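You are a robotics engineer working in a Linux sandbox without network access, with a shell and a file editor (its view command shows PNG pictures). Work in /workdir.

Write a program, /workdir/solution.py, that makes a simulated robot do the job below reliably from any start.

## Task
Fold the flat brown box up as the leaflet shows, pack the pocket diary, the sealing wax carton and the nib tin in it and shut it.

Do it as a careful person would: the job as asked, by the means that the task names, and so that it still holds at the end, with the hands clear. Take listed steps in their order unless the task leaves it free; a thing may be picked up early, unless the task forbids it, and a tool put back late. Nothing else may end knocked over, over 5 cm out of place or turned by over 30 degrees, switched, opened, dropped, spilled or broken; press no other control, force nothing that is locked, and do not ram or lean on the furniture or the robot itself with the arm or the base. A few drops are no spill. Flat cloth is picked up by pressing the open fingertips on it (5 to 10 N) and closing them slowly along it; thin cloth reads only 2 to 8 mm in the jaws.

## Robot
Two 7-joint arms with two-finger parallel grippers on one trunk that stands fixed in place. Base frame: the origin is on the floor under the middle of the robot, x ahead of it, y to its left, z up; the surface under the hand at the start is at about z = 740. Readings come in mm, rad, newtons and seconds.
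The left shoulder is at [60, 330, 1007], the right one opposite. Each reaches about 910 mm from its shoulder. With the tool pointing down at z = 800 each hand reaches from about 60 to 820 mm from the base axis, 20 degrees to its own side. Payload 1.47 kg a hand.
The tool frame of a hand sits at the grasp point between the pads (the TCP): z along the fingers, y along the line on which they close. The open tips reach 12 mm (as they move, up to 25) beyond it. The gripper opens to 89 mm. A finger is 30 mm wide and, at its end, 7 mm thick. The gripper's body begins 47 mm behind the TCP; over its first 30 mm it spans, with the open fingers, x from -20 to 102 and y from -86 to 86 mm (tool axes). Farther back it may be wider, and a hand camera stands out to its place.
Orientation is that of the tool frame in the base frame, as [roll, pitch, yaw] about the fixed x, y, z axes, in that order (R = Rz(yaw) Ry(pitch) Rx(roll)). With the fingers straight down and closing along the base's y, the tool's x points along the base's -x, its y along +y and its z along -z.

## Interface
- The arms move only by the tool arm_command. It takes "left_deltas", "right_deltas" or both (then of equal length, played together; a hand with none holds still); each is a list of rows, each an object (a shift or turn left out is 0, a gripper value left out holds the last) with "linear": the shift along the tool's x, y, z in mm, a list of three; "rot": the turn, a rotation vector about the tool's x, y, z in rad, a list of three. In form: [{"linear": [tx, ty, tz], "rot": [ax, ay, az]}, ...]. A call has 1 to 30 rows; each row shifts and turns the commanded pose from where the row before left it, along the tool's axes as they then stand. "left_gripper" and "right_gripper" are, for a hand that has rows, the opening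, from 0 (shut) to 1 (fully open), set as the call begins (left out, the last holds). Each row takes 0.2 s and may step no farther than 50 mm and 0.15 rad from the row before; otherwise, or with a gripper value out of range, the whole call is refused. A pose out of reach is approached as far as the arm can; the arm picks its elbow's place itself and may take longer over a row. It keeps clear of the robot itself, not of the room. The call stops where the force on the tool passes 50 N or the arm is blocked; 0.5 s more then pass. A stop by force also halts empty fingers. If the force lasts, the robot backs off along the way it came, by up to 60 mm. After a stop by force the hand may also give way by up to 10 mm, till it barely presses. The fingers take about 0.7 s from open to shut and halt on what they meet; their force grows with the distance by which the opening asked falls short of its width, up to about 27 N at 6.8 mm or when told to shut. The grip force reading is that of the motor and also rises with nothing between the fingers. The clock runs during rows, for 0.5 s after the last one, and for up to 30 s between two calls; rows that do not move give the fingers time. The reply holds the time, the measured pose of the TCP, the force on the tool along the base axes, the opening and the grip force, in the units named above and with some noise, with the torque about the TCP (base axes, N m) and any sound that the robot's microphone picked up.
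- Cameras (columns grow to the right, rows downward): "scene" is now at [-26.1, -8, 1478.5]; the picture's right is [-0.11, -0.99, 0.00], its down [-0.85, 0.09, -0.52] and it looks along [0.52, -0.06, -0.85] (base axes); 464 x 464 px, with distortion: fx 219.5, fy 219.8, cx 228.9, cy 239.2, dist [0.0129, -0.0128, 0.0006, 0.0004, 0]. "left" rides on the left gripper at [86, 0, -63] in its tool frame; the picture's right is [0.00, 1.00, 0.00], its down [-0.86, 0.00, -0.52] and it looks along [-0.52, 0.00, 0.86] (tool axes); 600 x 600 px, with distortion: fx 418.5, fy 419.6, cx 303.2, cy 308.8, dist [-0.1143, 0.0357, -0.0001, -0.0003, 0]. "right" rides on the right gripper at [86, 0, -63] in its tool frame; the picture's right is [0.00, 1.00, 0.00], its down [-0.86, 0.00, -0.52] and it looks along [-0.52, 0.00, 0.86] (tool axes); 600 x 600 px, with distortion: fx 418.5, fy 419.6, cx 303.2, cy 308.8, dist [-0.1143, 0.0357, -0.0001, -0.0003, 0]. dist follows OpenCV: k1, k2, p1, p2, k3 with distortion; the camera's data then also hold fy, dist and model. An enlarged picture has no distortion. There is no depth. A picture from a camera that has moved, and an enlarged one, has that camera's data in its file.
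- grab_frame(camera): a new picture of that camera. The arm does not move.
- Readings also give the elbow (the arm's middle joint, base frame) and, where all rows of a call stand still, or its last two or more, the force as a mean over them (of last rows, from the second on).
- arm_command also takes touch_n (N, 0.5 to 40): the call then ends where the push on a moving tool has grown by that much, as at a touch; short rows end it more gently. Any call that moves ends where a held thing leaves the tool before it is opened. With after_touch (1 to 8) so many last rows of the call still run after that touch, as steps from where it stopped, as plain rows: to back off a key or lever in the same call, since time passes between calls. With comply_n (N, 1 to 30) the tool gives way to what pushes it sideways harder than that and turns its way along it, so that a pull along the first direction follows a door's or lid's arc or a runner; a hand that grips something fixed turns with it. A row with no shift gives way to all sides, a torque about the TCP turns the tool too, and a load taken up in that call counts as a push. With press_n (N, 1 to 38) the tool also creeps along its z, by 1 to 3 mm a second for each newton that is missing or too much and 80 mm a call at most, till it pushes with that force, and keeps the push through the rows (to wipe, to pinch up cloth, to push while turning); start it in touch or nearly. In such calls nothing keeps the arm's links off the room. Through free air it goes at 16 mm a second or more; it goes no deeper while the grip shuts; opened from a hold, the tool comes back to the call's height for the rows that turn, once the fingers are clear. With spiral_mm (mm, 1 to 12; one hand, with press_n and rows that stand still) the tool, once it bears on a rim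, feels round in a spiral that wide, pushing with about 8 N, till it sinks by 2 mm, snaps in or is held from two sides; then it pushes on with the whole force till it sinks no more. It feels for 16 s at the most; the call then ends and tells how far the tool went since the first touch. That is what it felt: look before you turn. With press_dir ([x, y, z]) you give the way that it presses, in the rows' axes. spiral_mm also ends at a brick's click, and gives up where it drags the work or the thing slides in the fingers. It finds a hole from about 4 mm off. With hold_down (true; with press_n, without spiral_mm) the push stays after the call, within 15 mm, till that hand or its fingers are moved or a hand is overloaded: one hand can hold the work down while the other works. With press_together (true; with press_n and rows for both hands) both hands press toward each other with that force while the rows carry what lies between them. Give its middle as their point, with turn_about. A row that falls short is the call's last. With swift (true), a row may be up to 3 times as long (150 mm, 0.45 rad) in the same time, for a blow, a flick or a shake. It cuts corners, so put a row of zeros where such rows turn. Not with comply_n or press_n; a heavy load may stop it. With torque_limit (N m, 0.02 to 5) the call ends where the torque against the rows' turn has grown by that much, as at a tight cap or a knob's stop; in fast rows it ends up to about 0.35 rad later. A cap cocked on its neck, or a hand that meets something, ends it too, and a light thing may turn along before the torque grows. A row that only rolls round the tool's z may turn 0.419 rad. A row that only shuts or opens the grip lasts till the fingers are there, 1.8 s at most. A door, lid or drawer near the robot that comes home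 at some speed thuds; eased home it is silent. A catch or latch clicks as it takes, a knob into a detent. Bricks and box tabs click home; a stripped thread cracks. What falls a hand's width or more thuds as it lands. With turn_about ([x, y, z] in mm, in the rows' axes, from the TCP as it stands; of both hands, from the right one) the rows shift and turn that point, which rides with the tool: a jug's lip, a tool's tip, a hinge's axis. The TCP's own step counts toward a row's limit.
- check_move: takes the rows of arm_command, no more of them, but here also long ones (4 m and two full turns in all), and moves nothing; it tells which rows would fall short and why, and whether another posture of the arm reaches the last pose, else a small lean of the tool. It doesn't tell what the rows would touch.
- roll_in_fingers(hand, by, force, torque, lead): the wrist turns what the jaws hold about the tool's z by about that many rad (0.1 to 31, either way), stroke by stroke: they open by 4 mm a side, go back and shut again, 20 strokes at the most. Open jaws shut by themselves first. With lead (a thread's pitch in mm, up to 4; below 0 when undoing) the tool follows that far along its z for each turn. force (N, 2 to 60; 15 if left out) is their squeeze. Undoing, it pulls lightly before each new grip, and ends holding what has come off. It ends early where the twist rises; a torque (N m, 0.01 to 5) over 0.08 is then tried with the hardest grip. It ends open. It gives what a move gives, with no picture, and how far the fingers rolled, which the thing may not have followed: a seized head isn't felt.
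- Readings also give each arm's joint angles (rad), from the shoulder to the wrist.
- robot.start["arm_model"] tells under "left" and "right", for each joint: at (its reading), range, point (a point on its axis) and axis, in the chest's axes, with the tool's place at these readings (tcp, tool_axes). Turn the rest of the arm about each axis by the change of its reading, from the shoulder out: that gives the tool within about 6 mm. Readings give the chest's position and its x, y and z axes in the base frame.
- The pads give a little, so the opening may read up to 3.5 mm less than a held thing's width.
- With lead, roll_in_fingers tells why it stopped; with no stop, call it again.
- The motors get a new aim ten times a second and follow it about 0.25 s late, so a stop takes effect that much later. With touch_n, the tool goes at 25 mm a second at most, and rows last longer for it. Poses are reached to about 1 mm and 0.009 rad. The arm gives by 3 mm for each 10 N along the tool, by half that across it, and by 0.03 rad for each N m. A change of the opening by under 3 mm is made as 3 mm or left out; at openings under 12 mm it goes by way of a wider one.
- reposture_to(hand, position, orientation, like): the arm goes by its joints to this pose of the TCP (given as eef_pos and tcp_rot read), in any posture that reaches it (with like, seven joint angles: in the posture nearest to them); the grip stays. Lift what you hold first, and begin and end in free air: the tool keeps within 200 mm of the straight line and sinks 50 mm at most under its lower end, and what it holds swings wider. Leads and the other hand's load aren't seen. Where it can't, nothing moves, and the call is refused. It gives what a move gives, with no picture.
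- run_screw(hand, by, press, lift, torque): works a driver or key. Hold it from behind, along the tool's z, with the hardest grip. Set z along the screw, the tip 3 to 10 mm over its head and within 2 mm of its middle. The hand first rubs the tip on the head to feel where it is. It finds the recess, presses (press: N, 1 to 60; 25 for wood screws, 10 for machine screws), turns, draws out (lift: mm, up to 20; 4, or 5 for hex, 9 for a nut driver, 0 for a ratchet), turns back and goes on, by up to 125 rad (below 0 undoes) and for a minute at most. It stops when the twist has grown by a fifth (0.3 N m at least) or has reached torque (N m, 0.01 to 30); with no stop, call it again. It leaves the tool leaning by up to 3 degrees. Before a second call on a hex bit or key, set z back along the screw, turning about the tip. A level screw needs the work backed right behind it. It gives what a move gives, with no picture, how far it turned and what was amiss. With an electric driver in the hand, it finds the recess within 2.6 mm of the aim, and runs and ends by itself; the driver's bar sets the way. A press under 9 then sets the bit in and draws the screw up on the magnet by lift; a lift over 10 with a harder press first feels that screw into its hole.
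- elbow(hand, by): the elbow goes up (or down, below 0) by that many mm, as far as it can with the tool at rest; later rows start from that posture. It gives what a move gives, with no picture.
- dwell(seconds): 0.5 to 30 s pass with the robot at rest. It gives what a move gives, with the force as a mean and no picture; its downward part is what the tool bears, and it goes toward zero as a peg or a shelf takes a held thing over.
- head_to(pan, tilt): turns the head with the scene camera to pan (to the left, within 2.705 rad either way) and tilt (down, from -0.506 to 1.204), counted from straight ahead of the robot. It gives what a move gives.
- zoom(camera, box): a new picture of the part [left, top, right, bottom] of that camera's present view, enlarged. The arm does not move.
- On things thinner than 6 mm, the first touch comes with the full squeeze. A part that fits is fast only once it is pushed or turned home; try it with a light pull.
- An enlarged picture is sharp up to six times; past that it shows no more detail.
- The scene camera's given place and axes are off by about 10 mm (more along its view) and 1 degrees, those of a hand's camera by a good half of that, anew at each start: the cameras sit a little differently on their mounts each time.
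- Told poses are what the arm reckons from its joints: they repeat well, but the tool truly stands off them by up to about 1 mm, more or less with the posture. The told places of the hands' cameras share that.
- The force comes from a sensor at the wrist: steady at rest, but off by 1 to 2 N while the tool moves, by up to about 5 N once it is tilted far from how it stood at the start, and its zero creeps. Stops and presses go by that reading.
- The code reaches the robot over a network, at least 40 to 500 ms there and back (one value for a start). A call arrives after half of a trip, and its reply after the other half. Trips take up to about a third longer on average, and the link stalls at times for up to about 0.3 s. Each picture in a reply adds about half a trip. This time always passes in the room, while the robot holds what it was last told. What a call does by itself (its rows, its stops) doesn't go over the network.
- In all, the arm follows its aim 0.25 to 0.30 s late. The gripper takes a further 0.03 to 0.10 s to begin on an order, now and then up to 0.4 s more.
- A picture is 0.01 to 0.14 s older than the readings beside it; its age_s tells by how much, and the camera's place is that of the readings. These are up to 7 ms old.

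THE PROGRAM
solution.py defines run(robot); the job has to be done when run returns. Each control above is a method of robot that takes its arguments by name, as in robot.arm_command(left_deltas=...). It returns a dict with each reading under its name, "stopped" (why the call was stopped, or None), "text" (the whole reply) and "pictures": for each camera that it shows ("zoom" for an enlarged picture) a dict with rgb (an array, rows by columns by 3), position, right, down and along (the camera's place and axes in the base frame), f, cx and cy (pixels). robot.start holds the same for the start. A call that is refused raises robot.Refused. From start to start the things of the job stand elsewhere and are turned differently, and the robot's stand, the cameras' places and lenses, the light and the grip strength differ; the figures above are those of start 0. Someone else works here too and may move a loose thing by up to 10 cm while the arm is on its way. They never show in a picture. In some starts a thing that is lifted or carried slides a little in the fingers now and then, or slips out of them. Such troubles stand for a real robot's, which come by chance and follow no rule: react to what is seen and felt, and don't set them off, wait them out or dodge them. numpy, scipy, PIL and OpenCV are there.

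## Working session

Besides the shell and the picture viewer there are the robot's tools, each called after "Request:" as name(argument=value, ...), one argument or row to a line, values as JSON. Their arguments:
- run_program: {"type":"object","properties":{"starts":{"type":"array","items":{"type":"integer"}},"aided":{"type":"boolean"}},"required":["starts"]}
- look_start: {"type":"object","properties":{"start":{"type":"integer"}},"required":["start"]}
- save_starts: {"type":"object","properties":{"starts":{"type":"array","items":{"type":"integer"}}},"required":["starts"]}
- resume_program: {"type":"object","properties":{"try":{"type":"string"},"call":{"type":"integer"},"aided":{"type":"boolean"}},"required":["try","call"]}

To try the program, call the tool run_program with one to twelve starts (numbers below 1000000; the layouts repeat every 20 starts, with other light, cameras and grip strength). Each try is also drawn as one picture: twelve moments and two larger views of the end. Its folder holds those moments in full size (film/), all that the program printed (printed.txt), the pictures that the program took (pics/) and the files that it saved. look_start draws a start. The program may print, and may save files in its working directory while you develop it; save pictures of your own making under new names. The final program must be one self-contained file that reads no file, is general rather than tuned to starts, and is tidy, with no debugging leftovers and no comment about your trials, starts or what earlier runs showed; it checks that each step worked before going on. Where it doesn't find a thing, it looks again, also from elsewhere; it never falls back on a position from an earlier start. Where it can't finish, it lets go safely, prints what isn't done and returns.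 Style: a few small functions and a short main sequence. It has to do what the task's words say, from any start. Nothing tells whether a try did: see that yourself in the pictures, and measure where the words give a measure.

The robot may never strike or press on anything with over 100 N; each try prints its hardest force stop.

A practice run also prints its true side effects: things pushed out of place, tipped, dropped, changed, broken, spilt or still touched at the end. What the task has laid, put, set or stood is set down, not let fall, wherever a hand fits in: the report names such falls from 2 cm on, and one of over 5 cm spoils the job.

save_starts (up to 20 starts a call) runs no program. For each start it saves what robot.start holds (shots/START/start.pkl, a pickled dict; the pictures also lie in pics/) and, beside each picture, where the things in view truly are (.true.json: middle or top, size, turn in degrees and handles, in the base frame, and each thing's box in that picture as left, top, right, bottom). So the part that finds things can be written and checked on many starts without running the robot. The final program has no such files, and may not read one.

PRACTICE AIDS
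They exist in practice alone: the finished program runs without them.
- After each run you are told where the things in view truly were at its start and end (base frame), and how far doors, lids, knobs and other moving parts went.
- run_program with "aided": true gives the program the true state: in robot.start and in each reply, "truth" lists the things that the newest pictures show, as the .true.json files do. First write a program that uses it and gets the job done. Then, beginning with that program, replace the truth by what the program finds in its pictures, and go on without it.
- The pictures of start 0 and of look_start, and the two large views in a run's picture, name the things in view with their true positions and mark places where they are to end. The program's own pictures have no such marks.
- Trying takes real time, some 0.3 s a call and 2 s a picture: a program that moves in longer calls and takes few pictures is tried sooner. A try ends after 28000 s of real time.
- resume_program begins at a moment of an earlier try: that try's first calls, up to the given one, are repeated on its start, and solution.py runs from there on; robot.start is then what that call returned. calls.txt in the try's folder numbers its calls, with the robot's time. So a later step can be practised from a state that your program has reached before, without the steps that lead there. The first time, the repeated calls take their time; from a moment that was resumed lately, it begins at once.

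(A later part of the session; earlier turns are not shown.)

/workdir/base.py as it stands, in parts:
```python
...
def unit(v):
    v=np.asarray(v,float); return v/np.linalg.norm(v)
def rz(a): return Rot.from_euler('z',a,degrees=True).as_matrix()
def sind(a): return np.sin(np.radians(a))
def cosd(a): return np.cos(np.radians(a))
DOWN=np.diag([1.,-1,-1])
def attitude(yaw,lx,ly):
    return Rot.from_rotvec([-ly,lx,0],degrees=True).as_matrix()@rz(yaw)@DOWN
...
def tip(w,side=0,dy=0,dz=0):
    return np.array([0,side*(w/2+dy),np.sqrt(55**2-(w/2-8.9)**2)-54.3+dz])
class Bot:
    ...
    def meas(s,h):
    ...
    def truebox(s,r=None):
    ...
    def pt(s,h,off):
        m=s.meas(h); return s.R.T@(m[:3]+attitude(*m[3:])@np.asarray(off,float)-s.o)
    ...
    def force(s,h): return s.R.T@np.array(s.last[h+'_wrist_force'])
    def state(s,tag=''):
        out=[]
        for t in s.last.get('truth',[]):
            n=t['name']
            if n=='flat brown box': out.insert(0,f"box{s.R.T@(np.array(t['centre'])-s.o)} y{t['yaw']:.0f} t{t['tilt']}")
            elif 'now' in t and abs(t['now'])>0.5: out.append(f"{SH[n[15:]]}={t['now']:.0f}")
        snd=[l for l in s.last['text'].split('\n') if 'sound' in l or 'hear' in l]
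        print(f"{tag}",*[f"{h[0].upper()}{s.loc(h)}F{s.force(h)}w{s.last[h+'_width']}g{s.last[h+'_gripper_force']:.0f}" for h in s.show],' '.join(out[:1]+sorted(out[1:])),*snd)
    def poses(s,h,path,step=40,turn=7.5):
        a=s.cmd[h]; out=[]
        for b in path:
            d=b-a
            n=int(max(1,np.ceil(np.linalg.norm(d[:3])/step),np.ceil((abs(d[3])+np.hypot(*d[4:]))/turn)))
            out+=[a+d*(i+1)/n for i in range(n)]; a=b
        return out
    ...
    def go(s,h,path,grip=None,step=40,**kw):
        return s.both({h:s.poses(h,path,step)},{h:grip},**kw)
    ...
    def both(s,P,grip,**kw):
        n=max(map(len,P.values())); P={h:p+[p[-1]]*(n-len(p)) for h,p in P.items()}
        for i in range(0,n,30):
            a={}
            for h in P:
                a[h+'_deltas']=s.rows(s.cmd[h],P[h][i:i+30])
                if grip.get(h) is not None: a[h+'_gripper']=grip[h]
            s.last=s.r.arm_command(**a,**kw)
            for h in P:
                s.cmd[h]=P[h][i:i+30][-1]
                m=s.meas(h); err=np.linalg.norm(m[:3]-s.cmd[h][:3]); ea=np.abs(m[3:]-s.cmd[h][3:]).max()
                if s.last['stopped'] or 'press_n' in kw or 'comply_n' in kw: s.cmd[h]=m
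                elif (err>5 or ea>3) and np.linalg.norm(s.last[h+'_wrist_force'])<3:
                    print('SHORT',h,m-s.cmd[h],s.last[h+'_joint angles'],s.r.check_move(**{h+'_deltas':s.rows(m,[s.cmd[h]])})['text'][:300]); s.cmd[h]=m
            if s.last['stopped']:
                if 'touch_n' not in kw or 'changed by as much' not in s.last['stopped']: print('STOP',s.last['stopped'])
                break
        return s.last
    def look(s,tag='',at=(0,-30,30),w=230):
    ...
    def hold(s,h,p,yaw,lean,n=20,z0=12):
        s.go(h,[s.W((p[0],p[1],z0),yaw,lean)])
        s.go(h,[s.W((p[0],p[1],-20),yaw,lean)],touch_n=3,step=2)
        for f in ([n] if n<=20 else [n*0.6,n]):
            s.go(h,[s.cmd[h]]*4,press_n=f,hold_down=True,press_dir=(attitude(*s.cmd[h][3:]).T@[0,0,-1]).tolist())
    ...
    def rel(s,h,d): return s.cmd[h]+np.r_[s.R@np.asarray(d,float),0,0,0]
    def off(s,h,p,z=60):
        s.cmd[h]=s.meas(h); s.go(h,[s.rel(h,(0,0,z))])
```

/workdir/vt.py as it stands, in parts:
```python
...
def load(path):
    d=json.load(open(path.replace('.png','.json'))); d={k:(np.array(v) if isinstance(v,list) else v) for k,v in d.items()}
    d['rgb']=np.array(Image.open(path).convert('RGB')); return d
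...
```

View /workdir/pics/m.png

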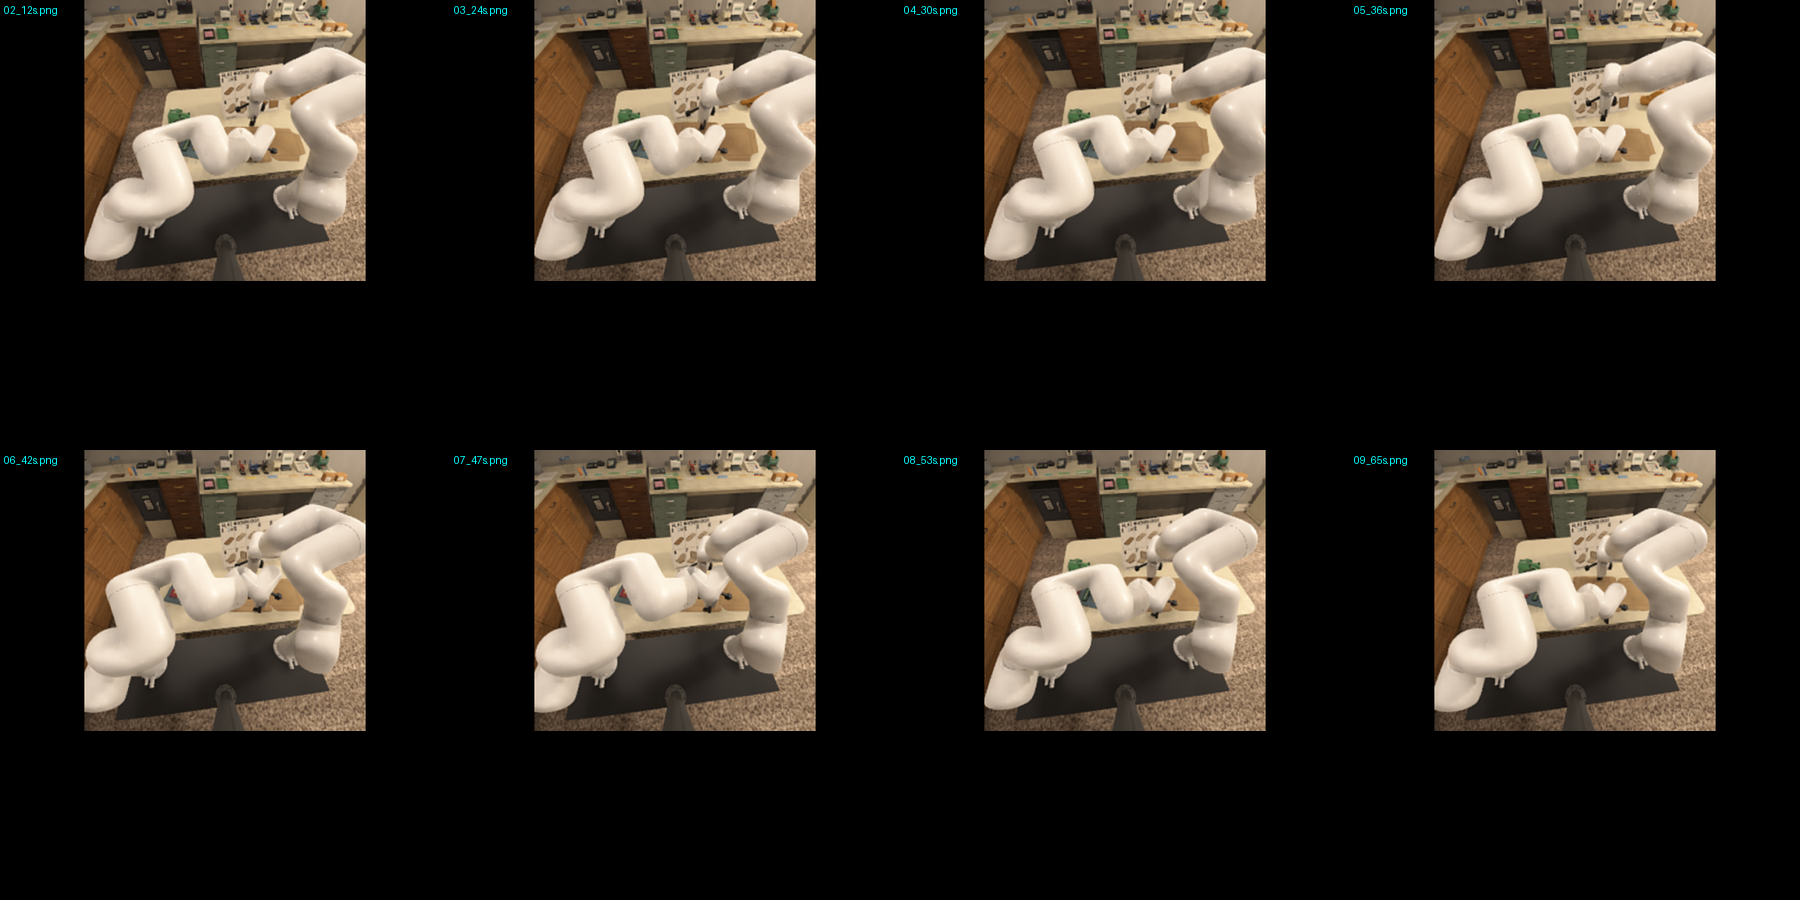

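```bash
cd /workdir && cat > kin.py <<'E'
import pickle,numpy as np
from scipy.spatial.transform import Rotation as Rot
np.set_printoptions(precision=2,suppress=True,linewidth=200)
S=pickle.load(open('/workdir/shots/0/start.pkl','rb'))
M=S['arm_model']
if __name__=='__main__':
    for h in M:
        print(h,M[h] if not isinstance(M[h],dict) else '')
        if isinstance(M[h],dict):
            for k,v in M[h].items():
                if k=='joints':
                    for j in v: print('  ',j)
                else: print('  ',k,v)
    print(S.keys())
E
python3 kin.py
```

```text
left 
   at [1.58616, -0.47368, -1.20253, 2.14693, -0.47124, 1.21649, -2.54225]
   range [[-3.05433, 3.05433], [-2.02458, 2.05949], [-3.05433, 3.05433], [-0.05236, 3.15905], [-3.05433, 3.05433], [-1.65806, 3.10669], [-3.05433, 3.05433]]
   point [[60.0, 330.0, 0.0], [60.0, 330.0, 0.0], [62.1, 463.6, 260.7], [110.8, 446.1, 269.4], [415.6, 280.3, 215.2], [415.6, 280.3, 215.2], [478.3, 237.5, 118.2]]
   axis [[0.0, 0.0, -1.0], [0.9999, -0.0153, 0.0], [-0.007, -0.456, -0.8899], [0.3727, 0.8246, -0.4255], [-0.7743, 0.5291, 0.3471], [0.5643, 0.8256, 0.0002], [0.0001, -0.0003, 1.0]]
   slides [False, False, False, False, False, False, False]
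   tcp [478.3, 237.5, -31.6]
   tool_axes [[-1.0, 0.0003, 0.0001], [0.0003, 1.0, 0.0003], [-0.0001, 0.0003, -1.0]]
right 
   at [1.44531, -0.49742, -0.8512, 2.0848, -0.37228, 1.41145, -2.42252]
   range [[-3.05433, 3.05433], [-2.02458, 2.05949], [-3.05433, 3.05433], [-0.05236, 3.15905], [-3.05433, 3.05433], [-1.65806, 3.10669], [-3.05433, 3.05433]]
   point [[60.0, -330.0, 0.0], [60.0, -330.0, 0.0], [42.5, -468.7, 257.5], [85.5, -443.5, 274.0], [366.9, -234.1, 291.1], [366.9, -234.1, 291.1], [424.0, -183.9, 194.2]]
   axis [[0.0, 0.0, 1.0], [-0.9921, 0.1251, 0.0], [-0.0597, -0.4734, 0.8788], [-0.5712, 0.7382, 0.3588], [0.7422, 0.6512, -0.1582], [-0.6596, 0.7516, -0.0004], [0.0007, 0.0, -1.0]]
   slides [False, False, False, False, False, False, False]
   tcp [424.1, -183.9, 44.4]
   tool_axes [[-1.0, -0.0012, -0.0007], [-0.0012, 1.0, 0.0], [0.0007, 0.0, -1.0]]
dict_keys(['stopped', 'text', 't', 'left_eef_pos', 'left_tcp_rot', 'left_wrist_force', 'left_moment', 'left_width', 'left_gripper_force', 'left_joint angles', 'left_elbow', 'right_eef_pos', 'right_tcp_rot', 'right_wrist_force', 'right_moment', 'right_width', 'right_gripper_force', 'right_joint angles', 'right_elbow', 'chest position', 'chest axes', 'head pan, tilt', 'pictures', 'arm_model'])
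```

```bash
cd /workdir && cat > kin.py <<'E'
import pickle,numpy as np
from scipy.spatial.transform import Rotation as Rot
from scipy.optimize import least_squares
from base import attitude
np.set_printoptions(precision=2,suppress=True,linewidth=200)
S=pickle.load(open('/workdir/shots/0/start.pkl','rb'))
M=S['arm_model']
def fk(h,q):
    m=M[h]; R=np.eye(3); t=np.array([0,0,1007.]); P=[]
    for a,p,d in zip(m['axis'],m['point'],np.array(q)-m['at']):
        p=np.array(p); P.append(R@p+t); Q=Rot.from_rotvec(np.array(a)/np.linalg.norm(a)*d).as_matrix()
        t=t+R@(p-Q@p); R=R@Q
    return R@m['tcp']+t,R@np.array(m['tool_axes']).T,np.array(P)
def swivel(h,q):
    P=fk(h,q)[2]; s,e,w=P[0],P[3],P[4]; u=(w-s)/np.linalg.norm(w-s)
    up=np.array([0,0,1])-u*u[2]; up/=np.linalg.norm(up); out=np.cross(u,up)*(1 if h=='right' else -1)
    return np.degrees(np.arctan2((e-s)@out,(e-s)@up))
def ik(h,pose,sw,q0=None):
    R=attitude(*pose[3:]); p=np.array(pose[:3])-R[:,2]*24.4
    d=p[:2]-[60,330 if h=='left' else -330]; az=np.arctan2(d[1],d[0])
    if q0 is None: q0=[-az,0.3,0.1,1.5,0,1.2,np.radians(pose[3]-360)-az] if h=='left' else [az,0.3,0.1,1.5,0,1.2,az-np.radians(pose[3])]
    def f(q):
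        a,B,_=fk(h,q); return np.r_[a-p,200*Rot.from_matrix(B@R.T).as_rotvec(),swivel(h,q)-sw]
    r=least_squares(f,q0); return r.x,np.abs(r.fun).max()
if __name__=='__main__':
    for h in M: print(h,swivel(h,M[h]['at']),fk(h,M[h]['at'])[1].round(2).tolist())
    print(swivel('right',[0.935,0.476,-0.757,2.178,0.525,0.763,-1.634]),fk('right',[0.935,0.476,-0.757,2.178,0.525,0.763,-1.634])[2][[3,4,6]])
    print(swivel('left',[1.676,0.592,-0.459,1.869,0.286,0.721,-0.621]),fk('left',[1.676,0.592,-0.459,1.869,0.286,0.721,-0.621])[2][[3,4,6]])
    for sw in (0,20,40,60):
        for h,p in (('right',[450,-330,950,90,0,0]),('right',[510,-240,745,90,0,0]),('left',[400,100,950,270,0,0]),('left',[300,-190,745,270,0,0])):
            q,e=ik(h,p,sw); print(sw,h,p[:3],q,round(e,1),fk(h,q)[2][3].round())
E
python3 kin.py
```

```text
left 29.750920738422305 [[-1.0, 0.0, -0.0], [0.0, 1.0, 0.0], [0.0, 0.0, -1.0]]
right 28.95990776558582 [[-1.0, -0.0, 0.0], [-0.0, 1.0, 0.0], [-0.0, 0.0, -1.0]]
-18.357750854826385 [[ 188.88 -216.1  1249.95]
 [ 457.79 -228.23 1024.42]
 [ 523.77 -240.87  921.18]]
-14.308290471377829 [[  61.93  126.1  1223.92]
 [ 190.37 -134.46 1026.57]
 [ 232.93 -202.25  932.96]]
0 right [450, -330, 950] [-0.   -0.27  0.    2.3   0.    1.11 -1.57] 0.0 [  33. -330. 1303.]
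0 right [510, -240, 745] [ 0.2   0.31 -0.    2.29  0.    0.54 -1.37] 0.0 [ 197. -303. 1270.]
0 left [400, 100, 950] [ 0.59 -0.2   0.    2.23  0.    1.11 -0.98] 0.0 [  55.  334. 1305.]
0 left [300, -190, 745] [ 1.14  0.6  -0.    1.8   0.    0.73 -0.43] 0.0 [ 148.  140. 1218.]
20 right [450, -330, 950] [ 0.9  -0.4  -0.81  2.29 -0.31  1.16 -1.3 ] 0.0 [  39. -418. 1291.]
20 right [510, -240, 745] [-0.66  0.48  0.84  2.26 -0.6   0.65 -0.94] 0.0 [ 215. -400. 1251.]
20 left [400, 100, 950] [ 1.65 -0.36 -0.95  2.22 -0.32  1.16 -0.71] 0.0 [ 108.  402. 1292.]
20 left [300, -190, 745] [ 0.65  0.7   0.56  1.78 -0.49  0.81 -0.12] 0.0 [ 220.  174. 1204.]
40 right [450, -330, 950] [ 1.28 -0.66 -1.07  2.26 -0.59  1.29 -1.07] 0.0 [  59. -496. 1254.]
40 right [510, -240, 745] [-0.95  0.77  1.18  2.21 -0.99  0.87 -0.69] 0.0 [ 226. -479. 1204.]
40 left [400, 100, 950] [-1.16  0.64  1.98  2.19 -0.61  1.29 -0.48] 0.0 [ 167.  456. 1255.]
40 left [300, -190, 745] [ 0.36  0.9   0.96  1.74 -0.88  0.99  0.1 ] 0.0 [ 278.  203. 1164.]
60 right [450, -330, 950] [ 1.49 -0.94 -1.13  2.23 -0.82  1.49 -0.88] 0.0 [  90. -557. 1198.]
60 right [510, -240, 745] [-1.06  1.08  1.37  2.18 -1.25  1.15 -0.57] 0.0 [ 233. -535. 1135.]
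60 left [400, 100, 950] [-0.98  0.93  1.96  2.16 -0.84  1.49 -0.29] 0.0 [ 225.  488. 1198.]
60 left [300, -190, 745] [ 0.22  1.16  1.24  1.72 -1.18  1.21  0.22] 0.0 [ 318.  223. 1109.]
```

```bash
cd /workdir && python3 - <<'E'
s=open('base.py').read()
s=s.replace("""    def off(s,h,p,z=60):
        s.cmd[h]=s.meas(h); s.go(h,[s.rel(h,(0,0,z))])
""","""    def sw(s,h):
        S=np.array([60,330 if h=='left' else -330,1007]); u=unit(s.meas(h)[:3]+attitude(*s.meas(h)[3:])@[0,0,-271]-S)
        up=unit([0,0,1]-u*u[2]); out=np.cross(u,up)*(1 if h=='right' else -1); e=np.array(s.last[h+'_elbow'])-S
        return np.degrees(np.arctan2(e@out,e@up))
    def repose(s,h,pose,like):
        R=attitude(*pose[3:])
        s.last=s.r.reposture_to(hand=h,position=(pose[:3]-R[:,2]*s.TIP).tolist(),orientation=Rot.from_matrix(R).as_euler('xyz').tolist(),like=like)
        s.cmd[h]=np.array(pose,float); print('repose',h,s.last['stopped'],s.meas(h)-pose,s.last[h+'_joint angles'],s.sw(h))
""")
s=s.replace("""g{s.last[h+'_gripper_force']:.0f}" for""","""g{s.last[h+'_gripper_force']:.0f}s{s.sw(h):.0f}" for""")
s=s.replace("if s.last['stopped'] or 'press_n' in kw or 'comply_n' in kw: s.cmd[h]=m","if s.last['stopped'] or 'press_n' in kw or 'comply_n' in kw: s.cmd[h]=m\n                elif kw.get('nocheck'): pass")
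s=s.replace("s.last=s.r.arm_command(**a,**kw)","s.last=s.r.arm_command(**a,**{k:v for k,v in kw.items() if k!='nocheck'})")
s=s.replace("abs(t['now'])>0.5","abs(t['now'])>2.5")
open('base.py','w').write(s)
E
cat > body.py <<'E'
YAW={'left':270,'right':90}
def precrease(b,s,top=45):
    W=b.W; h,k=('right','left')[::s]; yaw=YAW[h]
    w=60; Y=-20; lean=(4*s,0)
    sd=int(np.sign(s*(rz(yaw)@DOWN)[0,1])); off=tip(w,sd)
    P=lambda x,z:W((s*x,Y,z),yaw,lean,off)
    b.both({k:b.poses(k,[W((-s*103,Y,70),YAW[k],(-5*s,0))]),h:b.poses(h,[P(146,70)])},{k:0,h:w/88.8})
    b.hold(k,(-s*103,Y),YAW[k],(-5*s,0),22,z0=25); b.look('hold')
    b.go(h,[P(146,8)])
    b.go(h,[P(146,-10)],touch_n=2,step=2); z0=b.pt(h,off)[2]-0.3
    x=130
    b.go(h,[P(x,z0)],step=6); b.state('push')
    x-=np.clip(8-s*b.force(h)[0],-5,5)*0.8
    b.go(h,[P(x,z0)],step=6); b.state('push')
    r=x+91.5
    arc=lambda t:P(r*cosd(t)-91.5,z0+r*sind(t))
    b.go(h,[arc(t) for t in np.arange(0,top+.1,2.5)[1:]]); b.state(f'top')
    b.last=b.r.dwell(seconds=10); b.state('dwell')
    b.go(h,[arc(t) for t in np.arange(top,top-25.1,-2.5)[1:]]); b.state('down')
    b.go(h,[b.rel(h,(s*25,0,0))],step=8); b.state('free')
    b.go(h,[b.rel(h,(s*15,0,30))])
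    b.go(k,[b.rel(k,(0,0,30))],step=3,nocheck=1)
    b.go(k,[b.rel(k,(0,0,50))],nocheck=1); b.look('end'); b.cmd[k]=b.meas(k)
def push(b,s):
    W=b.W; h,k=('right','left')[::s]; yaw=YAW[h]
    w=45; Y=-20; lean=(4*s,0)
    sd=int(np.sign(s*(rz(yaw)@DOWN)[0,1])); off=tip(w,sd)
    P=lambda x,z:W((s*x,Y,z),yaw,lean,off)
    b.both({k:b.poses(k,[W((-s*45,Y,70),YAW[k],(-20*s,0))]),h:b.poses(h,[P(146,70)])},{k:0,h:w/88.8})
    b.hold(k,(-s*45,Y),YAW[k],(-20*s,0),25,z0=15); b.look('hold')
    b.go(h,[P(146,2)])
    for x,z in ((36,2),(28,8),(20,14),(10,22),(0,26),(-10,28)):
        b.go(h,[P(90+x,z)],step=5); b.state(f'x{x} {b.pt(h,off)}')
    for x,t in ((-16,0.5),(-16,10),(-24,0.5),(-24,0.5)):
        b.go(h,[P(90+x,26)],step=5); b.last=b.r.dwell(seconds=t); b.state(f'x{x} {b.pt(h,off)}')
        b.go(h,[P(90+x+20,24)],step=5); b.state('  back20')
        b.go(h,[P(135,20)],step=8); b.state('  back')
    b.last=b.r.dwell(seconds=20); b.state('dwell')
def run(robot):
    b=Bot(robot); b.truebox(); W=b.W
    b.repose('right',np.array([480,-330,950,90,0,0.]),[-1.2,0.7,1.6,2.2,-0.6,1.2,-1])
    b.repose('left',np.array([400,50,950,270,0,0.]),[-0.5,0.6,1.4,2.1,-0.6,1.2,-0.4])
    precrease(b,1)
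    b.truebox()
    push(b,-1)
E
cat base.py body.py > solution.py
```

```text
(no output)
```

Request:
run_program(
  starts=[0],
  aided=true,
)

```text
start 0: the program ran to its end; ended at 137 s after 50 calls; force stops 0; side effects: flat box is still touched; picture: runs/020_start0/film.png
truly, at the start (base frame, mm): flat brown box middle [409.0, -195.0, 741.0], turned 173.0 degrees; pocket diary middle [463.0, 251.0, 752.0], turned -21.0 degrees; flat brown box inside top [409.0, -197.0, 743.0], turned 173.0 degrees; sealing wax carton middle [436.0, 181.0, 752.0], turned -21.0 degrees; nib tin middle [411.0, 117.0, 752.0], turned -21.0 degrees; order tray middle [437.0, 184.0, 745.0], turned -21.0 degrees; green cloth middle [673.0, 250.0, 761.0], its own corners [[708.0, 166.0, 763.0], [581.0, 206.0, 743.0], [641.0, 226.0, 783.0], [766.0, 237.0, 741.0]], 30% lying open; flat brown box left side middle [522.0, -210.0, 741.0], turned to 0.0 degrees (shut 90.0, open 0.0); flat brown box front wall middle [424.0, -78.0, 741.0], turned to -0.0 degrees (shut 90.0, open 0.0); flat brown box right side middle [297.0, -181.0, 741.0], turned to 0.0 degrees (shut 90.0, open 0.0); flat brown box back wall middle [394.0, -313.0, 741.0], turned to -0.0 degrees (shut 90.0, open 0.0); flat brown box wall top middle [428.0, -53.0, 741.0], turned to 0.0 degrees (shut 90.0, open 0.0); flat brown box left front ear middle [537.0, -90.0, 741.0], turned to -0.0 degrees (shut 90.0, open 0.0); flat brown box inner wall middle [431.0, -29.0, 741.0], turned to 0.0 degrees (shut 90.0, open 0.0); flat brown box left back ear middle [506.0, -326.0, 741.0], turned to 0.0 degrees (shut 90.0, open 0.0); flat brown box right front ear middle [313.0, -62.0, 741.0], turned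 to -0.0 degrees (shut 90.0, open 0.0)
truly, at the end (base frame, mm): flat brown box middle [415.0, -195.0, 741.0], turned 173.0 degrees; pocket diary middle [463.0, 251.0, 752.0], turned -21.0 degrees; flat brown box inside top [415.0, -197.0, 743.0], turned 173.0 degrees; sealing wax carton middle [436.0, 181.0, 752.0], turned -21.0 degrees; nib tin middle [411.0, 117.0, 752.0], turned -21.0 degrees; flat brown box right side middle [317.0, -183.0, 762.0], turned to 69.0 degrees (shut 90.0, open 0.0); flat brown box left side middle [528.0, -208.0, 742.0], turned to 1.3 degrees (shut 90.0, open 0.0); flat brown box right back ear middle [304.0, -300.0, 762.0], turned to 0.6 degrees (shut 90.0, open 0.0); flat brown box back wall middle [402.0, -313.0, 741.0], turned to 0.0 degrees (shut 90.0, open 0.0); flat brown box left back ear middle [514.0, -325.0, 742.0], turned to 0.0 degrees (shut 90.0, open 0.0); flat brown box right front ear middle [331.0, -64.0, 762.0], turned to 0.0 degrees (shut 90.0, open 0.0); flat brown box front wall middle [429.0, -78.0, 742.0], turned to 0.7 degrees (shut 90.0, open 0.0); flat brown box left front ear middle [542.0, -89.0, 742.0], turned to -0.0 degrees (shut 90.0, open 0.0); flat brown box wall top middle [432.0, -53.0, 742.0], turned to -0.0 degrees (shut 90.0, open 0.0); flat brown box inner wall middle [435.0, -29.0, 742.0], turned to -0.0 degrees (shut 90.0, open 0.0); flat brown box lid middle [389.0, -425.0, 742.0], turned to -0.0 degrees (shut 90.0, open 0.0)
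truly, parts that move: flat brown box left side turns from 90 (shut) to 0 (open) degrees: 0 at the start, 0 to 6.5 on the way, 1.3 at the end; flat brown box front wall turns from 90 (shut) to 0 (open) degrees: -0 at the start, -0 to 2.9 on the way, 0.7 at the end; flat brown box right side turns from 90 (shut) to 0 (open) degrees: 0 at the start, 0 to 120.9 on the way, 69 at the end; flat brown box back wall turns from 90 (shut) to 0 (open) degrees: -0 at the start, -0 to 13.7 on the way, 0 at the end; flat brown box wall top turns from 90 (shut) to 0 (open) degrees: 0 at the start, 0 to 0 on the way, -0 at the end; flat brown box left front ear turns from 90 (shut) to 0 (open) degrees: -0 at the start, -0 to -0 on the way, -0 at the end; flat brown box inner wall turns from 90 (shut) to 0 (open) degrees: 0 at the start, 0 to 0 on the way, -0 at the end; flat brown box left back ear turns from 90 (shut) to 0 (open) degrees: 0 at the start, 0 to 0 on the way, 0 at the end
 box[3.  0.4 1. ] y173 t0 Sn=27
x20 [-117.5  -20.3   14.4] L[-95.  -20.3  14.7]F[-10.2   1.7   2.1]w46.8g5s37 R[ 51.2 -18.8   2.8]F[ 1.8 -3.  24.2]w0.0g21s38 box[ 6.1 -0.2  1. ] y173 t0 Sn=38
x10 [-106.8  -21.1   23.7] L[-84.3 -21.1  24. ]F[-9.3  1.9  4.2]w46.4g6s37 R[ 51.3 -18.8   2.8]F[ 2.2 -2.9 24. ]w0.0g21s38 box[ 6.1 -0.2  1. ] y173 t0 Sn=58
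x0 [-93.7 -20.9  27.4] L[-71.2 -20.8  27.9]F[-5.6 -0.2  2.6]w46.0g3s37 R[ 51.4 -18.7   2.8]F[ 2.1 -3.  24.2]w0.0g21s38 box[ 6.1 -0.2  1. ] y173 t0 Sn=78
x-10 [-85.2 -21.   27.9] L[-62.7 -21.   28.2]F[-6.8  0.4  1.5]w46.0g4s37 R[ 51.4 -18.7   2.8]F[ 2.3 -2.8 24.1]w0.0g21s38 box[ 6.1 -0.2  1. ] y173 t0 Sn=90
x-16 [-77.4 -20.7  26.9] L[-54.9 -20.7  27.3]F[-5.6  0.6  3.5]w46.0g3s37 R[ 51.5 -18.7   2.8]F[ 2.4 -2.8 24. ]w0.0g21s38 box[ 6.1 -0.2  1. ] y173 t0 Sn=106
  back20 L[-71.6 -19.2  24.1]F[-1.5  0.1 -0.2]w44.8g1s38 R[ 51.5 -18.7   2.8]F[ 2.1 -2.9 24.4]w0.0g21s38 box[ 6.1 -0.2  1. ] y173 t0 Sn=77
  back L[-112.1  -19.5   20.6]F[0.2 0.  0.1]w44.8g0s36 R[ 51.5 -18.7   2.8]F[ 2.2 -2.7 24.3]w0.0g21s38 box[ 6.1 -0.2  1. ] y173 t0 Sn=56
x-16 [-78.  -19.5  24. ] L[-55.5 -19.4  24.4]F[-6.3  0.3 -0.4]w46.0g3s37 R[ 51.6 -18.6   3. ]F[ 2.7 -2.3 23.7]w0.0g20s38 box[6.9 0.9 1. ] y173 t0 Sn=107
  back20 L[-71.2 -19.3  24. ]F[-0.9  0.7 -0.1]w44.8g0s37 R[ 51.6 -18.5   3. ]F[ 2.5 -2.4 24. ]w0.0g20s38 box[6.9 0.9 1. ] y173 t0 Sn=78
  back L[-112.5  -19.7   20.6]F[ 0.   0.  -0.1]w44.8g0s37 R[ 51.6 -18.5   3. ]F[ 2.6 -2.3 23.9]w0.0g21s38 box[6.9 0.9 1. ] y173 t0 Sn=62
x-24 [-70.7 -20.   24.8] L[-48.1 -19.9  25.2]F[-6.3  0.  -0.1]w46.0g3s38 R[ 51.6 -18.5   3. ]F[ 2.8 -2.2 23.6]w0.0g21s38 box[6.9 0.9 1. ] y173 t0 Sn=121
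  back20 L[-64.3 -19.1  24.1]F[-1.9 -0.5 -0.3]w45.2g1s37 R[ 51.6 -18.5   3. ]F[ 2.7 -2.4 23.7]w0.0g21s38 box[6.9 0.9 1. ] y173 t0 Sn=88
  back L[-112.9  -19.7   19.9]F[ 0.1  0.  -0.1]w44.8g0s36 R[ 51.6 -18.4   3. ]F[ 2.6 -2.1 23.9]w0.0g21s38 box[6.9 0.9 1. ] y173 t0 Sn=68
x-24 [-71.4 -19.9  24.2] L[-48.9 -19.8  24.6]F[-5.9  0.3  0.1]w45.6g3s38 R[ 51.6 -18.4   3. ]F[ 2.8 -2.1 23.6]w0.0g21s38 box[6.9 0.9 1. ] y173 t0 Sn=120
  back20 L[-64.4 -18.9  23.8]F[-1.6 -0.1 -0.6]w44.8g1s37 R[ 51.6 -18.4   3. ]F[ 2.7 -2.1 23.8]w0.0g21s38 box[6.9 0.9 1. ] y173 t0 Sn=87
  back L[-113.   -19.5   20.7]F[ 0.3  0.  -0.1]w44.8g0s37 R[ 51.6 -18.3   3. ]F[ 2.7 -2.1 23.8]w0.0g21s38 box[6.9 0.9 1. ] y173 t0 Sn=70
dwell L[-113.3  -19.7   19.8]F[0.2 0.2 0.1]w44.8g0s37 R[ 51.4 -18.1   3. ]F[ 2.3 -1.9 24. ]w0.0g21s38 box[6.  0.8 1. ] y173 t0 Sn=69
```

```bash
cd /workdir && cut -c1-230 runs/020_start0/printed.txt | head -16
```

```text
repose right None [-0.5 -0.   0.2  0.1  0.   0. ] [-1.7, 0.644, 1.936, 2.162, -0.621, 1.3, -1.066] 38.78981295248454
repose left None [0.7 0.6 0.1 0.2 0.1 0. ] [-0.986, 0.482, 1.852, 2.103, -0.49, 1.225, -0.489] 29.723328070310302
hold L[-102.1  -21.5    2.9]F[-2.4  7.5 22.1]w0.0g21s38 R[115.3 -19.9  69.6]F[ 0.   0.  -0.2]w60.0g0s35 box[ 1.2 -1.9  1. ] y173 t0
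push L[-102.1  -21.9    2.9]F[-2.3  6.8 21.8]w0.0g21s38 R[104.  -20.2  -0.7]F[ 6.8  0.6 -0.7]w61.2g3s36 box[ 1.4 -2.9  2. ] y173 t0
push L[-102.2  -22.     2.9]F[-2.1  6.4 21.8]w0.0g21s38 R[103.8 -20.4  -0.2]F[ 7.4  0.4 -0.6]w61.2g4s36 box[ 1.4 -2.9  2. ] y173 t0
top L[-102.5  -22.4    2.9]F[-3.1  6.  21.6]w0.0g22s38 R[ 38.7 -20.2 156.7]F[ 6.3 -0.1  2.5]w61.2g3s30 box[-23.8  -3.   64. ] y173 t43 B=14 Sf=6 Sn=42 Wn=4
dwell L[-102.4  -22.6    2.9]F[-2.9  5.7 21.4]w0.0g21s38 R[ 38.4 -20.3 156.8]F[ 5.6 -0.6  3. ]w61.2g3s30 box[-23.8  -3.   64. ] y173 t43 B=14 Sf=6 Sn=43 Wn=4
down L[-102.2  -22.6    2.7]F[-2.5  5.4 21.2]w0.0g21s38 R[ 89.8 -20.6  75.7]F[ 6.  -0.3  2.1]w61.2g4s29 box[-4.6 -3.6 32. ] y173 t19 B=4 F=3 Sf=3 Sn=19 Wn=3
free L[-102.2  -22.7    2.7]F[-2.4  5.2 21. ]w0.0g21s38 R[110.3 -19.7  74.2]F[ 0.3 -0.2 -0.3]w60.0g0s32 box[-0.6 -3.1 20. ] y173 t11 Sn=12 Wn=3
end L[-103.3  -20.    69.6]F[-0.3  0.2 -0.4]w0.0g21s35 R[126.2 -19.9 104.1]F[ 0.2 -0.3 -0.3]w60.0g0s31 box[0. 0. 2.] y173 t0 Sn=17
hold L[-123.1  -19.8   70.6]F[-0.1 -0.  -0.2]w44.8g0s35 R[ 45.8 -19.7   2.9]F[-6.4 -6.1 24.8]w0.0g21s38 box[0. 0. 1.] y173 t0 Sn=17
x36 [-129.3  -19.7    2.2] L[-106.7  -19.7    2.7]F[-5.2  1.7  1.1]w45.6g3s37 R[ 47.5 -19.2   2.9]F[-3.6 -4.8 23.5]w0.0g21s38 box[2.  0.3 1. ] y173 t0 Sn=18
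x28 [-124.7  -20.2    7.8] L[-102.2  -20.3    8.1]F[-8.7  2.6  2.5]w46.4g5s37 R[ 49.1 -18.9   2.7]F[-0.7 -3.6 23.1]w0.0g21s38 box[3.  0.4 1. ] y173 t0 Sn=27
x20 [-117.5  -20.3   14.4] L[-95.  -20.3  14.7]F[-10.2   1.7   2.1]w46.8g5s37 R[ 51.2 -18.8   2.8]F[ 1.8 -3.  24.2]w0.0g21s38 box[ 6.1 -0.2  1. ] y173 t0 Sn=38
x10 [-106.8  -21.1   23.7] L[-84.3 -21.1  24. ]F[-9.3  1.9  4.2]w46.4g6s37 R[ 51.3 -18.8   2.8]F[ 2.2 -2.9 24. ]w0.0g21s38 box[ 6.1 -0.2  1. ] y173 t0 Sn=58
x0 [-93.7 -20.9  27.4] L[-71.2 -20.8  27.9]F[-5.6 -0.2  2.6]w46.0g3s37 R[ 51.4 -18.7   2.8]F[ 2.1 -3.  24.2]w0.0g21s38 box[ 6.1 -0.2  1. ] y173 t0 Sn=78
```

```bash
cd /workdir && cat > steps.py <<'E'
YAW={'left':270,'right':90}
def lift_off(b,k,z=70,slow=False):
    if slow: b.go(k,[b.rel(k,(0,0,24))],step=3,nocheck=1)
    b.go(k,[b.rel(k,(0,0,z))],nocheck=1); b.cmd[k]=b.meas(k)
def precrease(b,s,zc,top=48):
    W=b.W; h,k=('right','left')[::s]; yaw=YAW[h]
    w=60; Y=-20; lean=(4*s,0)
    sd=int(np.sign(s*(rz(yaw)@DOWN)[0,1])); off=tip(w,sd)
    P=lambda x,z:W((s*x,Y,z),yaw,lean,off)
    b.both({k:b.poses(k,[W((-s*103,Y,70),YAW[k],(-5*s,0))]),h:b.poses(h,[P(146,70)])},{k:0,h:w/88.8})
    b.hold(k,(-s*103,Y),YAW[k],(-5*s,0),20,z0=15); b.look('hold')
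    b.go(h,[P(146,8)])
    b.go(h,[P(146,-10)],touch_n=2,step=2); z0=b.pt(h,off)[2]-0.3
    x=130-zc*0.3
    b.go(h,[P(x,z0)],step=6); b.state('push')
    x-=np.clip(8-s*b.force(h)[0],-5,5)*0.8
    b.go(h,[P(x,z0)],step=6); b.state('push')
    r=x+91.5
    arc=lambda t:P(r*cosd(t)-zc*sind(t)-91.5,z0+r*sind(t)+zc*cosd(t)-zc)
    b.go(h,[arc(t) for t in np.arange(0,top+.1,3)[1:]]); b.state(f'top')
    b.last=b.r.dwell(seconds=5)
    b.go(h,[arc(t) for t in np.arange(top,14,-3)[1:]]); b.state('down')
    b.go(h,[b.rel(h,(s*25,0,0))],step=8); b.state('free')
    b.go(h,[b.rel(h,(s*10,0,30))])
    lift_off(b,k,50,True); b.look('end')
def push(b,s,ends):
    W=b.W; h,k=('right','left')[::s]; yaw=YAW[h]
    Y=-20; lean=(4*s,0)
    P=lambda x,z:W((s*x,Y,z),yaw,lean)
    b.both({k:b.poses(k,[W((-s*45,Y,70),YAW[k],(-22*s,0))]),h:b.poses(h,[P(156,70)])},{k:0,h:0})
    b.hold(k,(-s*45,Y),YAW[k],(-22*s,0),22,z0=15); b.look('hold')
    b.go(h,[P(156,2)])
    for x,z in ((42,2),(32,7),(22,13),(8,20),(-8,20)):
        b.go(h,[P(90+x,z)],step=5); b.state(f'x{x}')
    for x,z in ends:
        b.go(h,[P(90+x,z)],step=5); b.last=b.r.dwell(seconds=2); b.state(f'x{x} z{z}')
        b.go(h,[P(90,26),P(135,24)],step=8); b.state('  back')
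        if (x,z)!=ends[-1]: b.go(h,[P(90,24),P(82,20)],step=8)
    b.go(h,[P(135,80)]); lift_off(b,k); b.look('end')
def ready(b):
    b.repose('right',np.array([480,-330,950,90,0,0.]),[-1.2,0.7,1.6,2.2,-0.6,1.2,-1])
    b.repose('left',np.array([400,50,950,270,0,0.]),[-0.5,0.6,1.4,2.1,-0.6,1.2,-0.4])
E
cat > body.py <<'E'
def run(robot):
    b=Bot(robot); b.truebox(); W=b.W
    ready(b)
    precrease(b,1,0); b.truebox()
    precrease(b,-1,17); b.truebox()
    push(b,-1,[(-20,15)]); b.truebox()
    push(b,1,[(-20,15),(-24,11),(-24,7),(-24,3)])
E
cat > mk <<'E'
#!/bin/sh
cat base.py steps.py body.py > solution.py
E
chmod +x mk; ./mk
```

```text
(no output)
```

Request:
run_program(
  starts=[0],
  aided=true,
)

```text
start 0: the program ran to its end; ended at 166 s after 85 calls; force stops 0; side effects: none; picture: runs/021_start0/film.png
truly, at the start (base frame, mm): flat brown box middle [409.0, -195.0, 741.0], turned 173.0 degrees; pocket diary middle [463.0, 251.0, 752.0], turned -21.0 degrees; flat brown box inside top [409.0, -197.0, 743.0], turned 173.0 degrees; sealing wax carton middle [436.0, 181.0, 752.0], turned -21.0 degrees; nib tin middle [411.0, 117.0, 752.0], turned -21.0 degrees; order tray middle [437.0, 184.0, 745.0], turned -21.0 degrees; green cloth middle [673.0, 250.0, 761.0], its own corners [[708.0, 166.0, 763.0], [581.0, 206.0, 743.0], [641.0, 226.0, 783.0], [766.0, 237.0, 741.0]], 30% lying open; flat brown box left side middle [522.0, -210.0, 741.0], turned to 0.0 degrees (shut 90.0, open 0.0); flat brown box front wall middle [424.0, -78.0, 741.0], turned to -0.0 degrees (shut 90.0, open 0.0); flat brown box right side middle [297.0, -181.0, 741.0], turned to 0.0 degrees (shut 90.0, open 0.0); flat brown box back wall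 middle [394.0, -313.0, 741.0], turned to -0.0 degrees (shut 90.0, open 0.0); flat brown box wall top middle [428.0, -53.0, 741.0], turned to 0.0 degrees (shut 90.0, open 0.0); flat brown box left front ear middle [537.0, -90.0, 741.0], turned to -0.0 degrees (shut 90.0, open 0.0); flat brown box inner wall middle [431.0, -29.0, 741.0], turned to 0.0 degrees (shut 90.0, open 0.0); flat brown box left back ear middle [506.0, -326.0, 741.0], turned to 0.0 degrees (shut 90.0, open 0.0); flat brown box right front ear middle [313.0, -62.0, 741.0], turned to -0.0 degrees (shut 90.0, open 0.0)
truly, at the end (base frame, mm): flat brown box middle [408.0, -201.0, 741.0], turned 176.0 degrees; pocket diary middle [463.0, 251.0, 752.0], turned -21.0 degrees; flat brown box inside top [408.0, -202.0, 743.0], turned 176.0 degrees; sealing wax carton middle [436.0, 181.0, 752.0], turned -21.0 degrees; nib tin middle [411.0, 117.0, 752.0], turned -21.0 degrees; flat brown box right side middle [311.0, -193.0, 763.0], turned to 75.8 degrees (shut 90.0, open 0.0); flat brown box left side middle [501.0, -208.0, 763.0], turned to 84.2 degrees (shut 90.0, open 0.0); flat brown box right back ear middle [302.0, -311.0, 762.0], turned to -1.2 degrees (shut 90.0, open 0.0); flat brown box back wall middle [399.0, -319.0, 742.0], turned to 0.8 degrees (shut 90.0, open 0.0); flat brown box left back ear middle [494.0, -325.0, 763.0], turned to -4.4 degrees (shut 90.0, open 0.0); flat brown box right front ear middle [320.0, -73.0, 762.0], turned to -1.0 degrees (shut 90.0, open 0.0); flat brown box front wall middle [417.0, -83.0, 742.0], turned to 0.1 degrees (shut 90.0, open 0.0); flat brown box left front ear middle [513.0, -88.0, 763.0], turned to -4.4 degrees (shut 90.0, open 0.0); flat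 brown box wall top middle [419.0, -58.0, 742.0], turned to -0.0 degrees (shut 90.0, open 0.0); leaflet middle [736.0, -281.0, 873.0], turned -82.0 degrees; flat brown box inner wall middle [421.0, -33.0, 742.0], turned to -0.0 degrees (shut 90.0, open 0.0)
truly, parts that move: flat brown box left side turns from 90 (shut) to 0 (open) degrees: 0 at the start, 0 to 142.3 on the way, 84.2 at the end; flat brown box front wall turns from 90 (shut) to 0 (open) degrees: -0 at the start, -0 to 2.6 on the way, 0.1 at the end; flat brown box right side turns from 90 (shut) to 0 (open) degrees: 0 at the start, 0 to 134.7 on the way, 75.8 at the end; flat brown box back wall turns from 90 (shut) to 0 (open) degrees: -0 at the start, -0 to 15.2 on the way, 0.8 at the end; flat brown box wall top turns from 90 (shut) to 0 (open) degrees: 0 at the start, 0 to 0 on the way, -0 at the end; flat brown box left front ear turns from 90 (shut) to 0 (open) degrees: -0 at the start, -17.4 to -0 on the way, -4.4 at the end; flat brown box inner wall turns from 90 (shut) to 0 (open) degrees: 0 at the start, 0 to 0 on the way, -0 at the end; flat brown box left back ear turns from 90 (shut) to 0 (open) degrees: 0 at the start, -17.3 to 0.7 on the way, -4.4 at the end
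n=135
  back L[-135.5  -20.3   24.1]F[-0.1  0.3 -0.1]w0.0g21s35 R[ 52.  -18.9   3. ]F[ 4.8 -2.5 23. ]w0.0g21s37 box[7.  0.8 1. ] y175 t0 Sf=15 Sn=76
end L[-135.   -20.1   79.7]F[-0.4 -0.1 -0.4]w0.0g21s32 R[ 44.  -19.9  62. ]F[ 0.7 -0.3 -0.5]w0.0g22s33 box[ 5.1 -0.5  1. ] y175 t0 Sf=15 Sn=76
hold L[-44.6 -22.5   3.7]F[-3.9  8.8 22.7]w0.0g21s30 R[156.5 -18.8  70.5]F[ 0.3 -0.4 -0.3]w0.0g21s34 box[ 1.1 -0.9  1. ] y175 t0 Sf=15 Sn=76
x42 L[-46.5 -25.1   3.9]F[-4.6  4.5 21.1]w0.0g21s30 R[141.4 -20.6   7.9]F[13.5 -1.7  3.3]w0.0g21s34 box[-1.8 -2.2  1. ] y175 t0 Sf=22 Sn=76
x32 L[-49.2 -26.2   3.9]F[-5.9  3.3 20.8]w0.0g22s30 R[133.7 -20.6  14.5]F[15.7 -1.   6. ]w0.0g21s33 box[-6.7 -3.6  1. ] y175 t0 Sf=30 Sn=76
x22 L[-49.4 -26.2   3.7]F[-6.1  3.4 20.8]w0.0g20s30 R[126.  -20.4  24. ]F[18.2 -2.1 10.9]w0.0g21s33 box[-6.7 -3.6  1. ] y175 t0 Sf=45 Sn=76
x8 L[-49.5 -26.3   3.7]F[-5.6  2.7 20. ]w0.0g21s30 R[110.3 -20.7  33.3]F[12.5 -4.4 19.5]w0.0g20s31 box[-7.7 -3.7  1. ] y175 t0 Sf=70 Sn=76
x-8 L[-49.5 -26.3   3.7]F[-5.7  4.1 22.3]w0.0g21s30 R[ 89.7 -21.   35.3]F[ 1.5 -7.9 30.1]w0.0g21s30 box[-7.7 -3.7  1. ] y175 t0 Sf=98 Sn=76
x-20 z15 L[-49.2 -26.4   3.7]F[-5.7  3.8 22.4]w0.0g21s30 R[ 72.8 -19.4  18.9]F[ 2.4 -0.5  6.1]w0.0g21s29 box[-6.7 -3.6  1. ] y175 t0 Sf=134 Sn=76
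  back L[-49.1 -26.5   3.7]F[-5.3  3.4 22.2]w0.0g21s30 R[135.2 -19.1  24.6]F[ 0.  -0.2 -0.2]w0.0g21s34 box[-6.7 -3.6  1. ] y176 t0 Sf=75 Sn=76
x-24 z11 L[-49.  -26.7   3.7]F[-5.4  3.4 22.3]w0.0g21s30 R[ 73.6 -19.5  16.1]F[10.7 -0.6  3.2]w0.0g20s29 box[-6.7 -3.6  1. ] y176 t0 Ebf=-6 Eff=-6 Sf=138 Sn=76
  back L[-48.8 -26.8   4.1]F[-4.9  2.8 21.9]w0.0g21s30 R[135.3 -19.5  25.2]F[ 0.  -0.4 -0.4]w0.0g21s34 box[-6.7 -3.6  1. ] y176 t0 Sf=80 Sn=76
x-24 z7 L[-48.7 -26.9   4.3]F[-4.8  2.6 21.9]w0.0g21s30 R[ 73.5 -19.3  14.3]F[10.2 -0.1  8. ]w0.0g21s30 box[-6.7 -3.6  1. ] y176 t0 Ebf=-12 Eff=-12 Sf=140 Sn=76
  back L[-48.6 -27.    4.3]F[-4.9  2.7 22. ]w0.0g21s30 R[134.9 -19.7  24.8]F[ 0.1 -0.4 -0.3]w0.0g21s33 box[-6.7 -3.6  1. ] y176 t0 Sf=83 Sn=76
x-24 z3 L[-48.5 -26.9   4.3]F[-4.3  1.9 21.5]w0.0g21s30 R[ 72.9 -18.8  13.2]F[ 7.5 -1.5 15. ]w0.0g22s29 box[-6.7 -3.6  1. ] y176 t0 Ebf=-17 Eff=-17 Sf=142 Sn=76
  back L[-48.4 -27.    4.3]F[-4.3  2.1 21.7]w0.0g21s30 R[134.6 -19.2  25.1]F[ 0.1 -0.2 -0.1]w0.0g21s33 box[-6.7 -3.6  1. ] y176 t0 Ebf=-4 Eff=-4 Sf=84 Sn=76
end L[-45.7 -20.7  59.5]F[ 0.8  0.3 -0.3]w0.0g21s27 R[134.9 -19.3  81.5]F[ 0.2 -0.3 -0.5]w0.0g21s31 box[-6.7 -3.6  1. ] y176 t0 Ebf=-4 Eff=-4 Sf=84 Sn=76
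```

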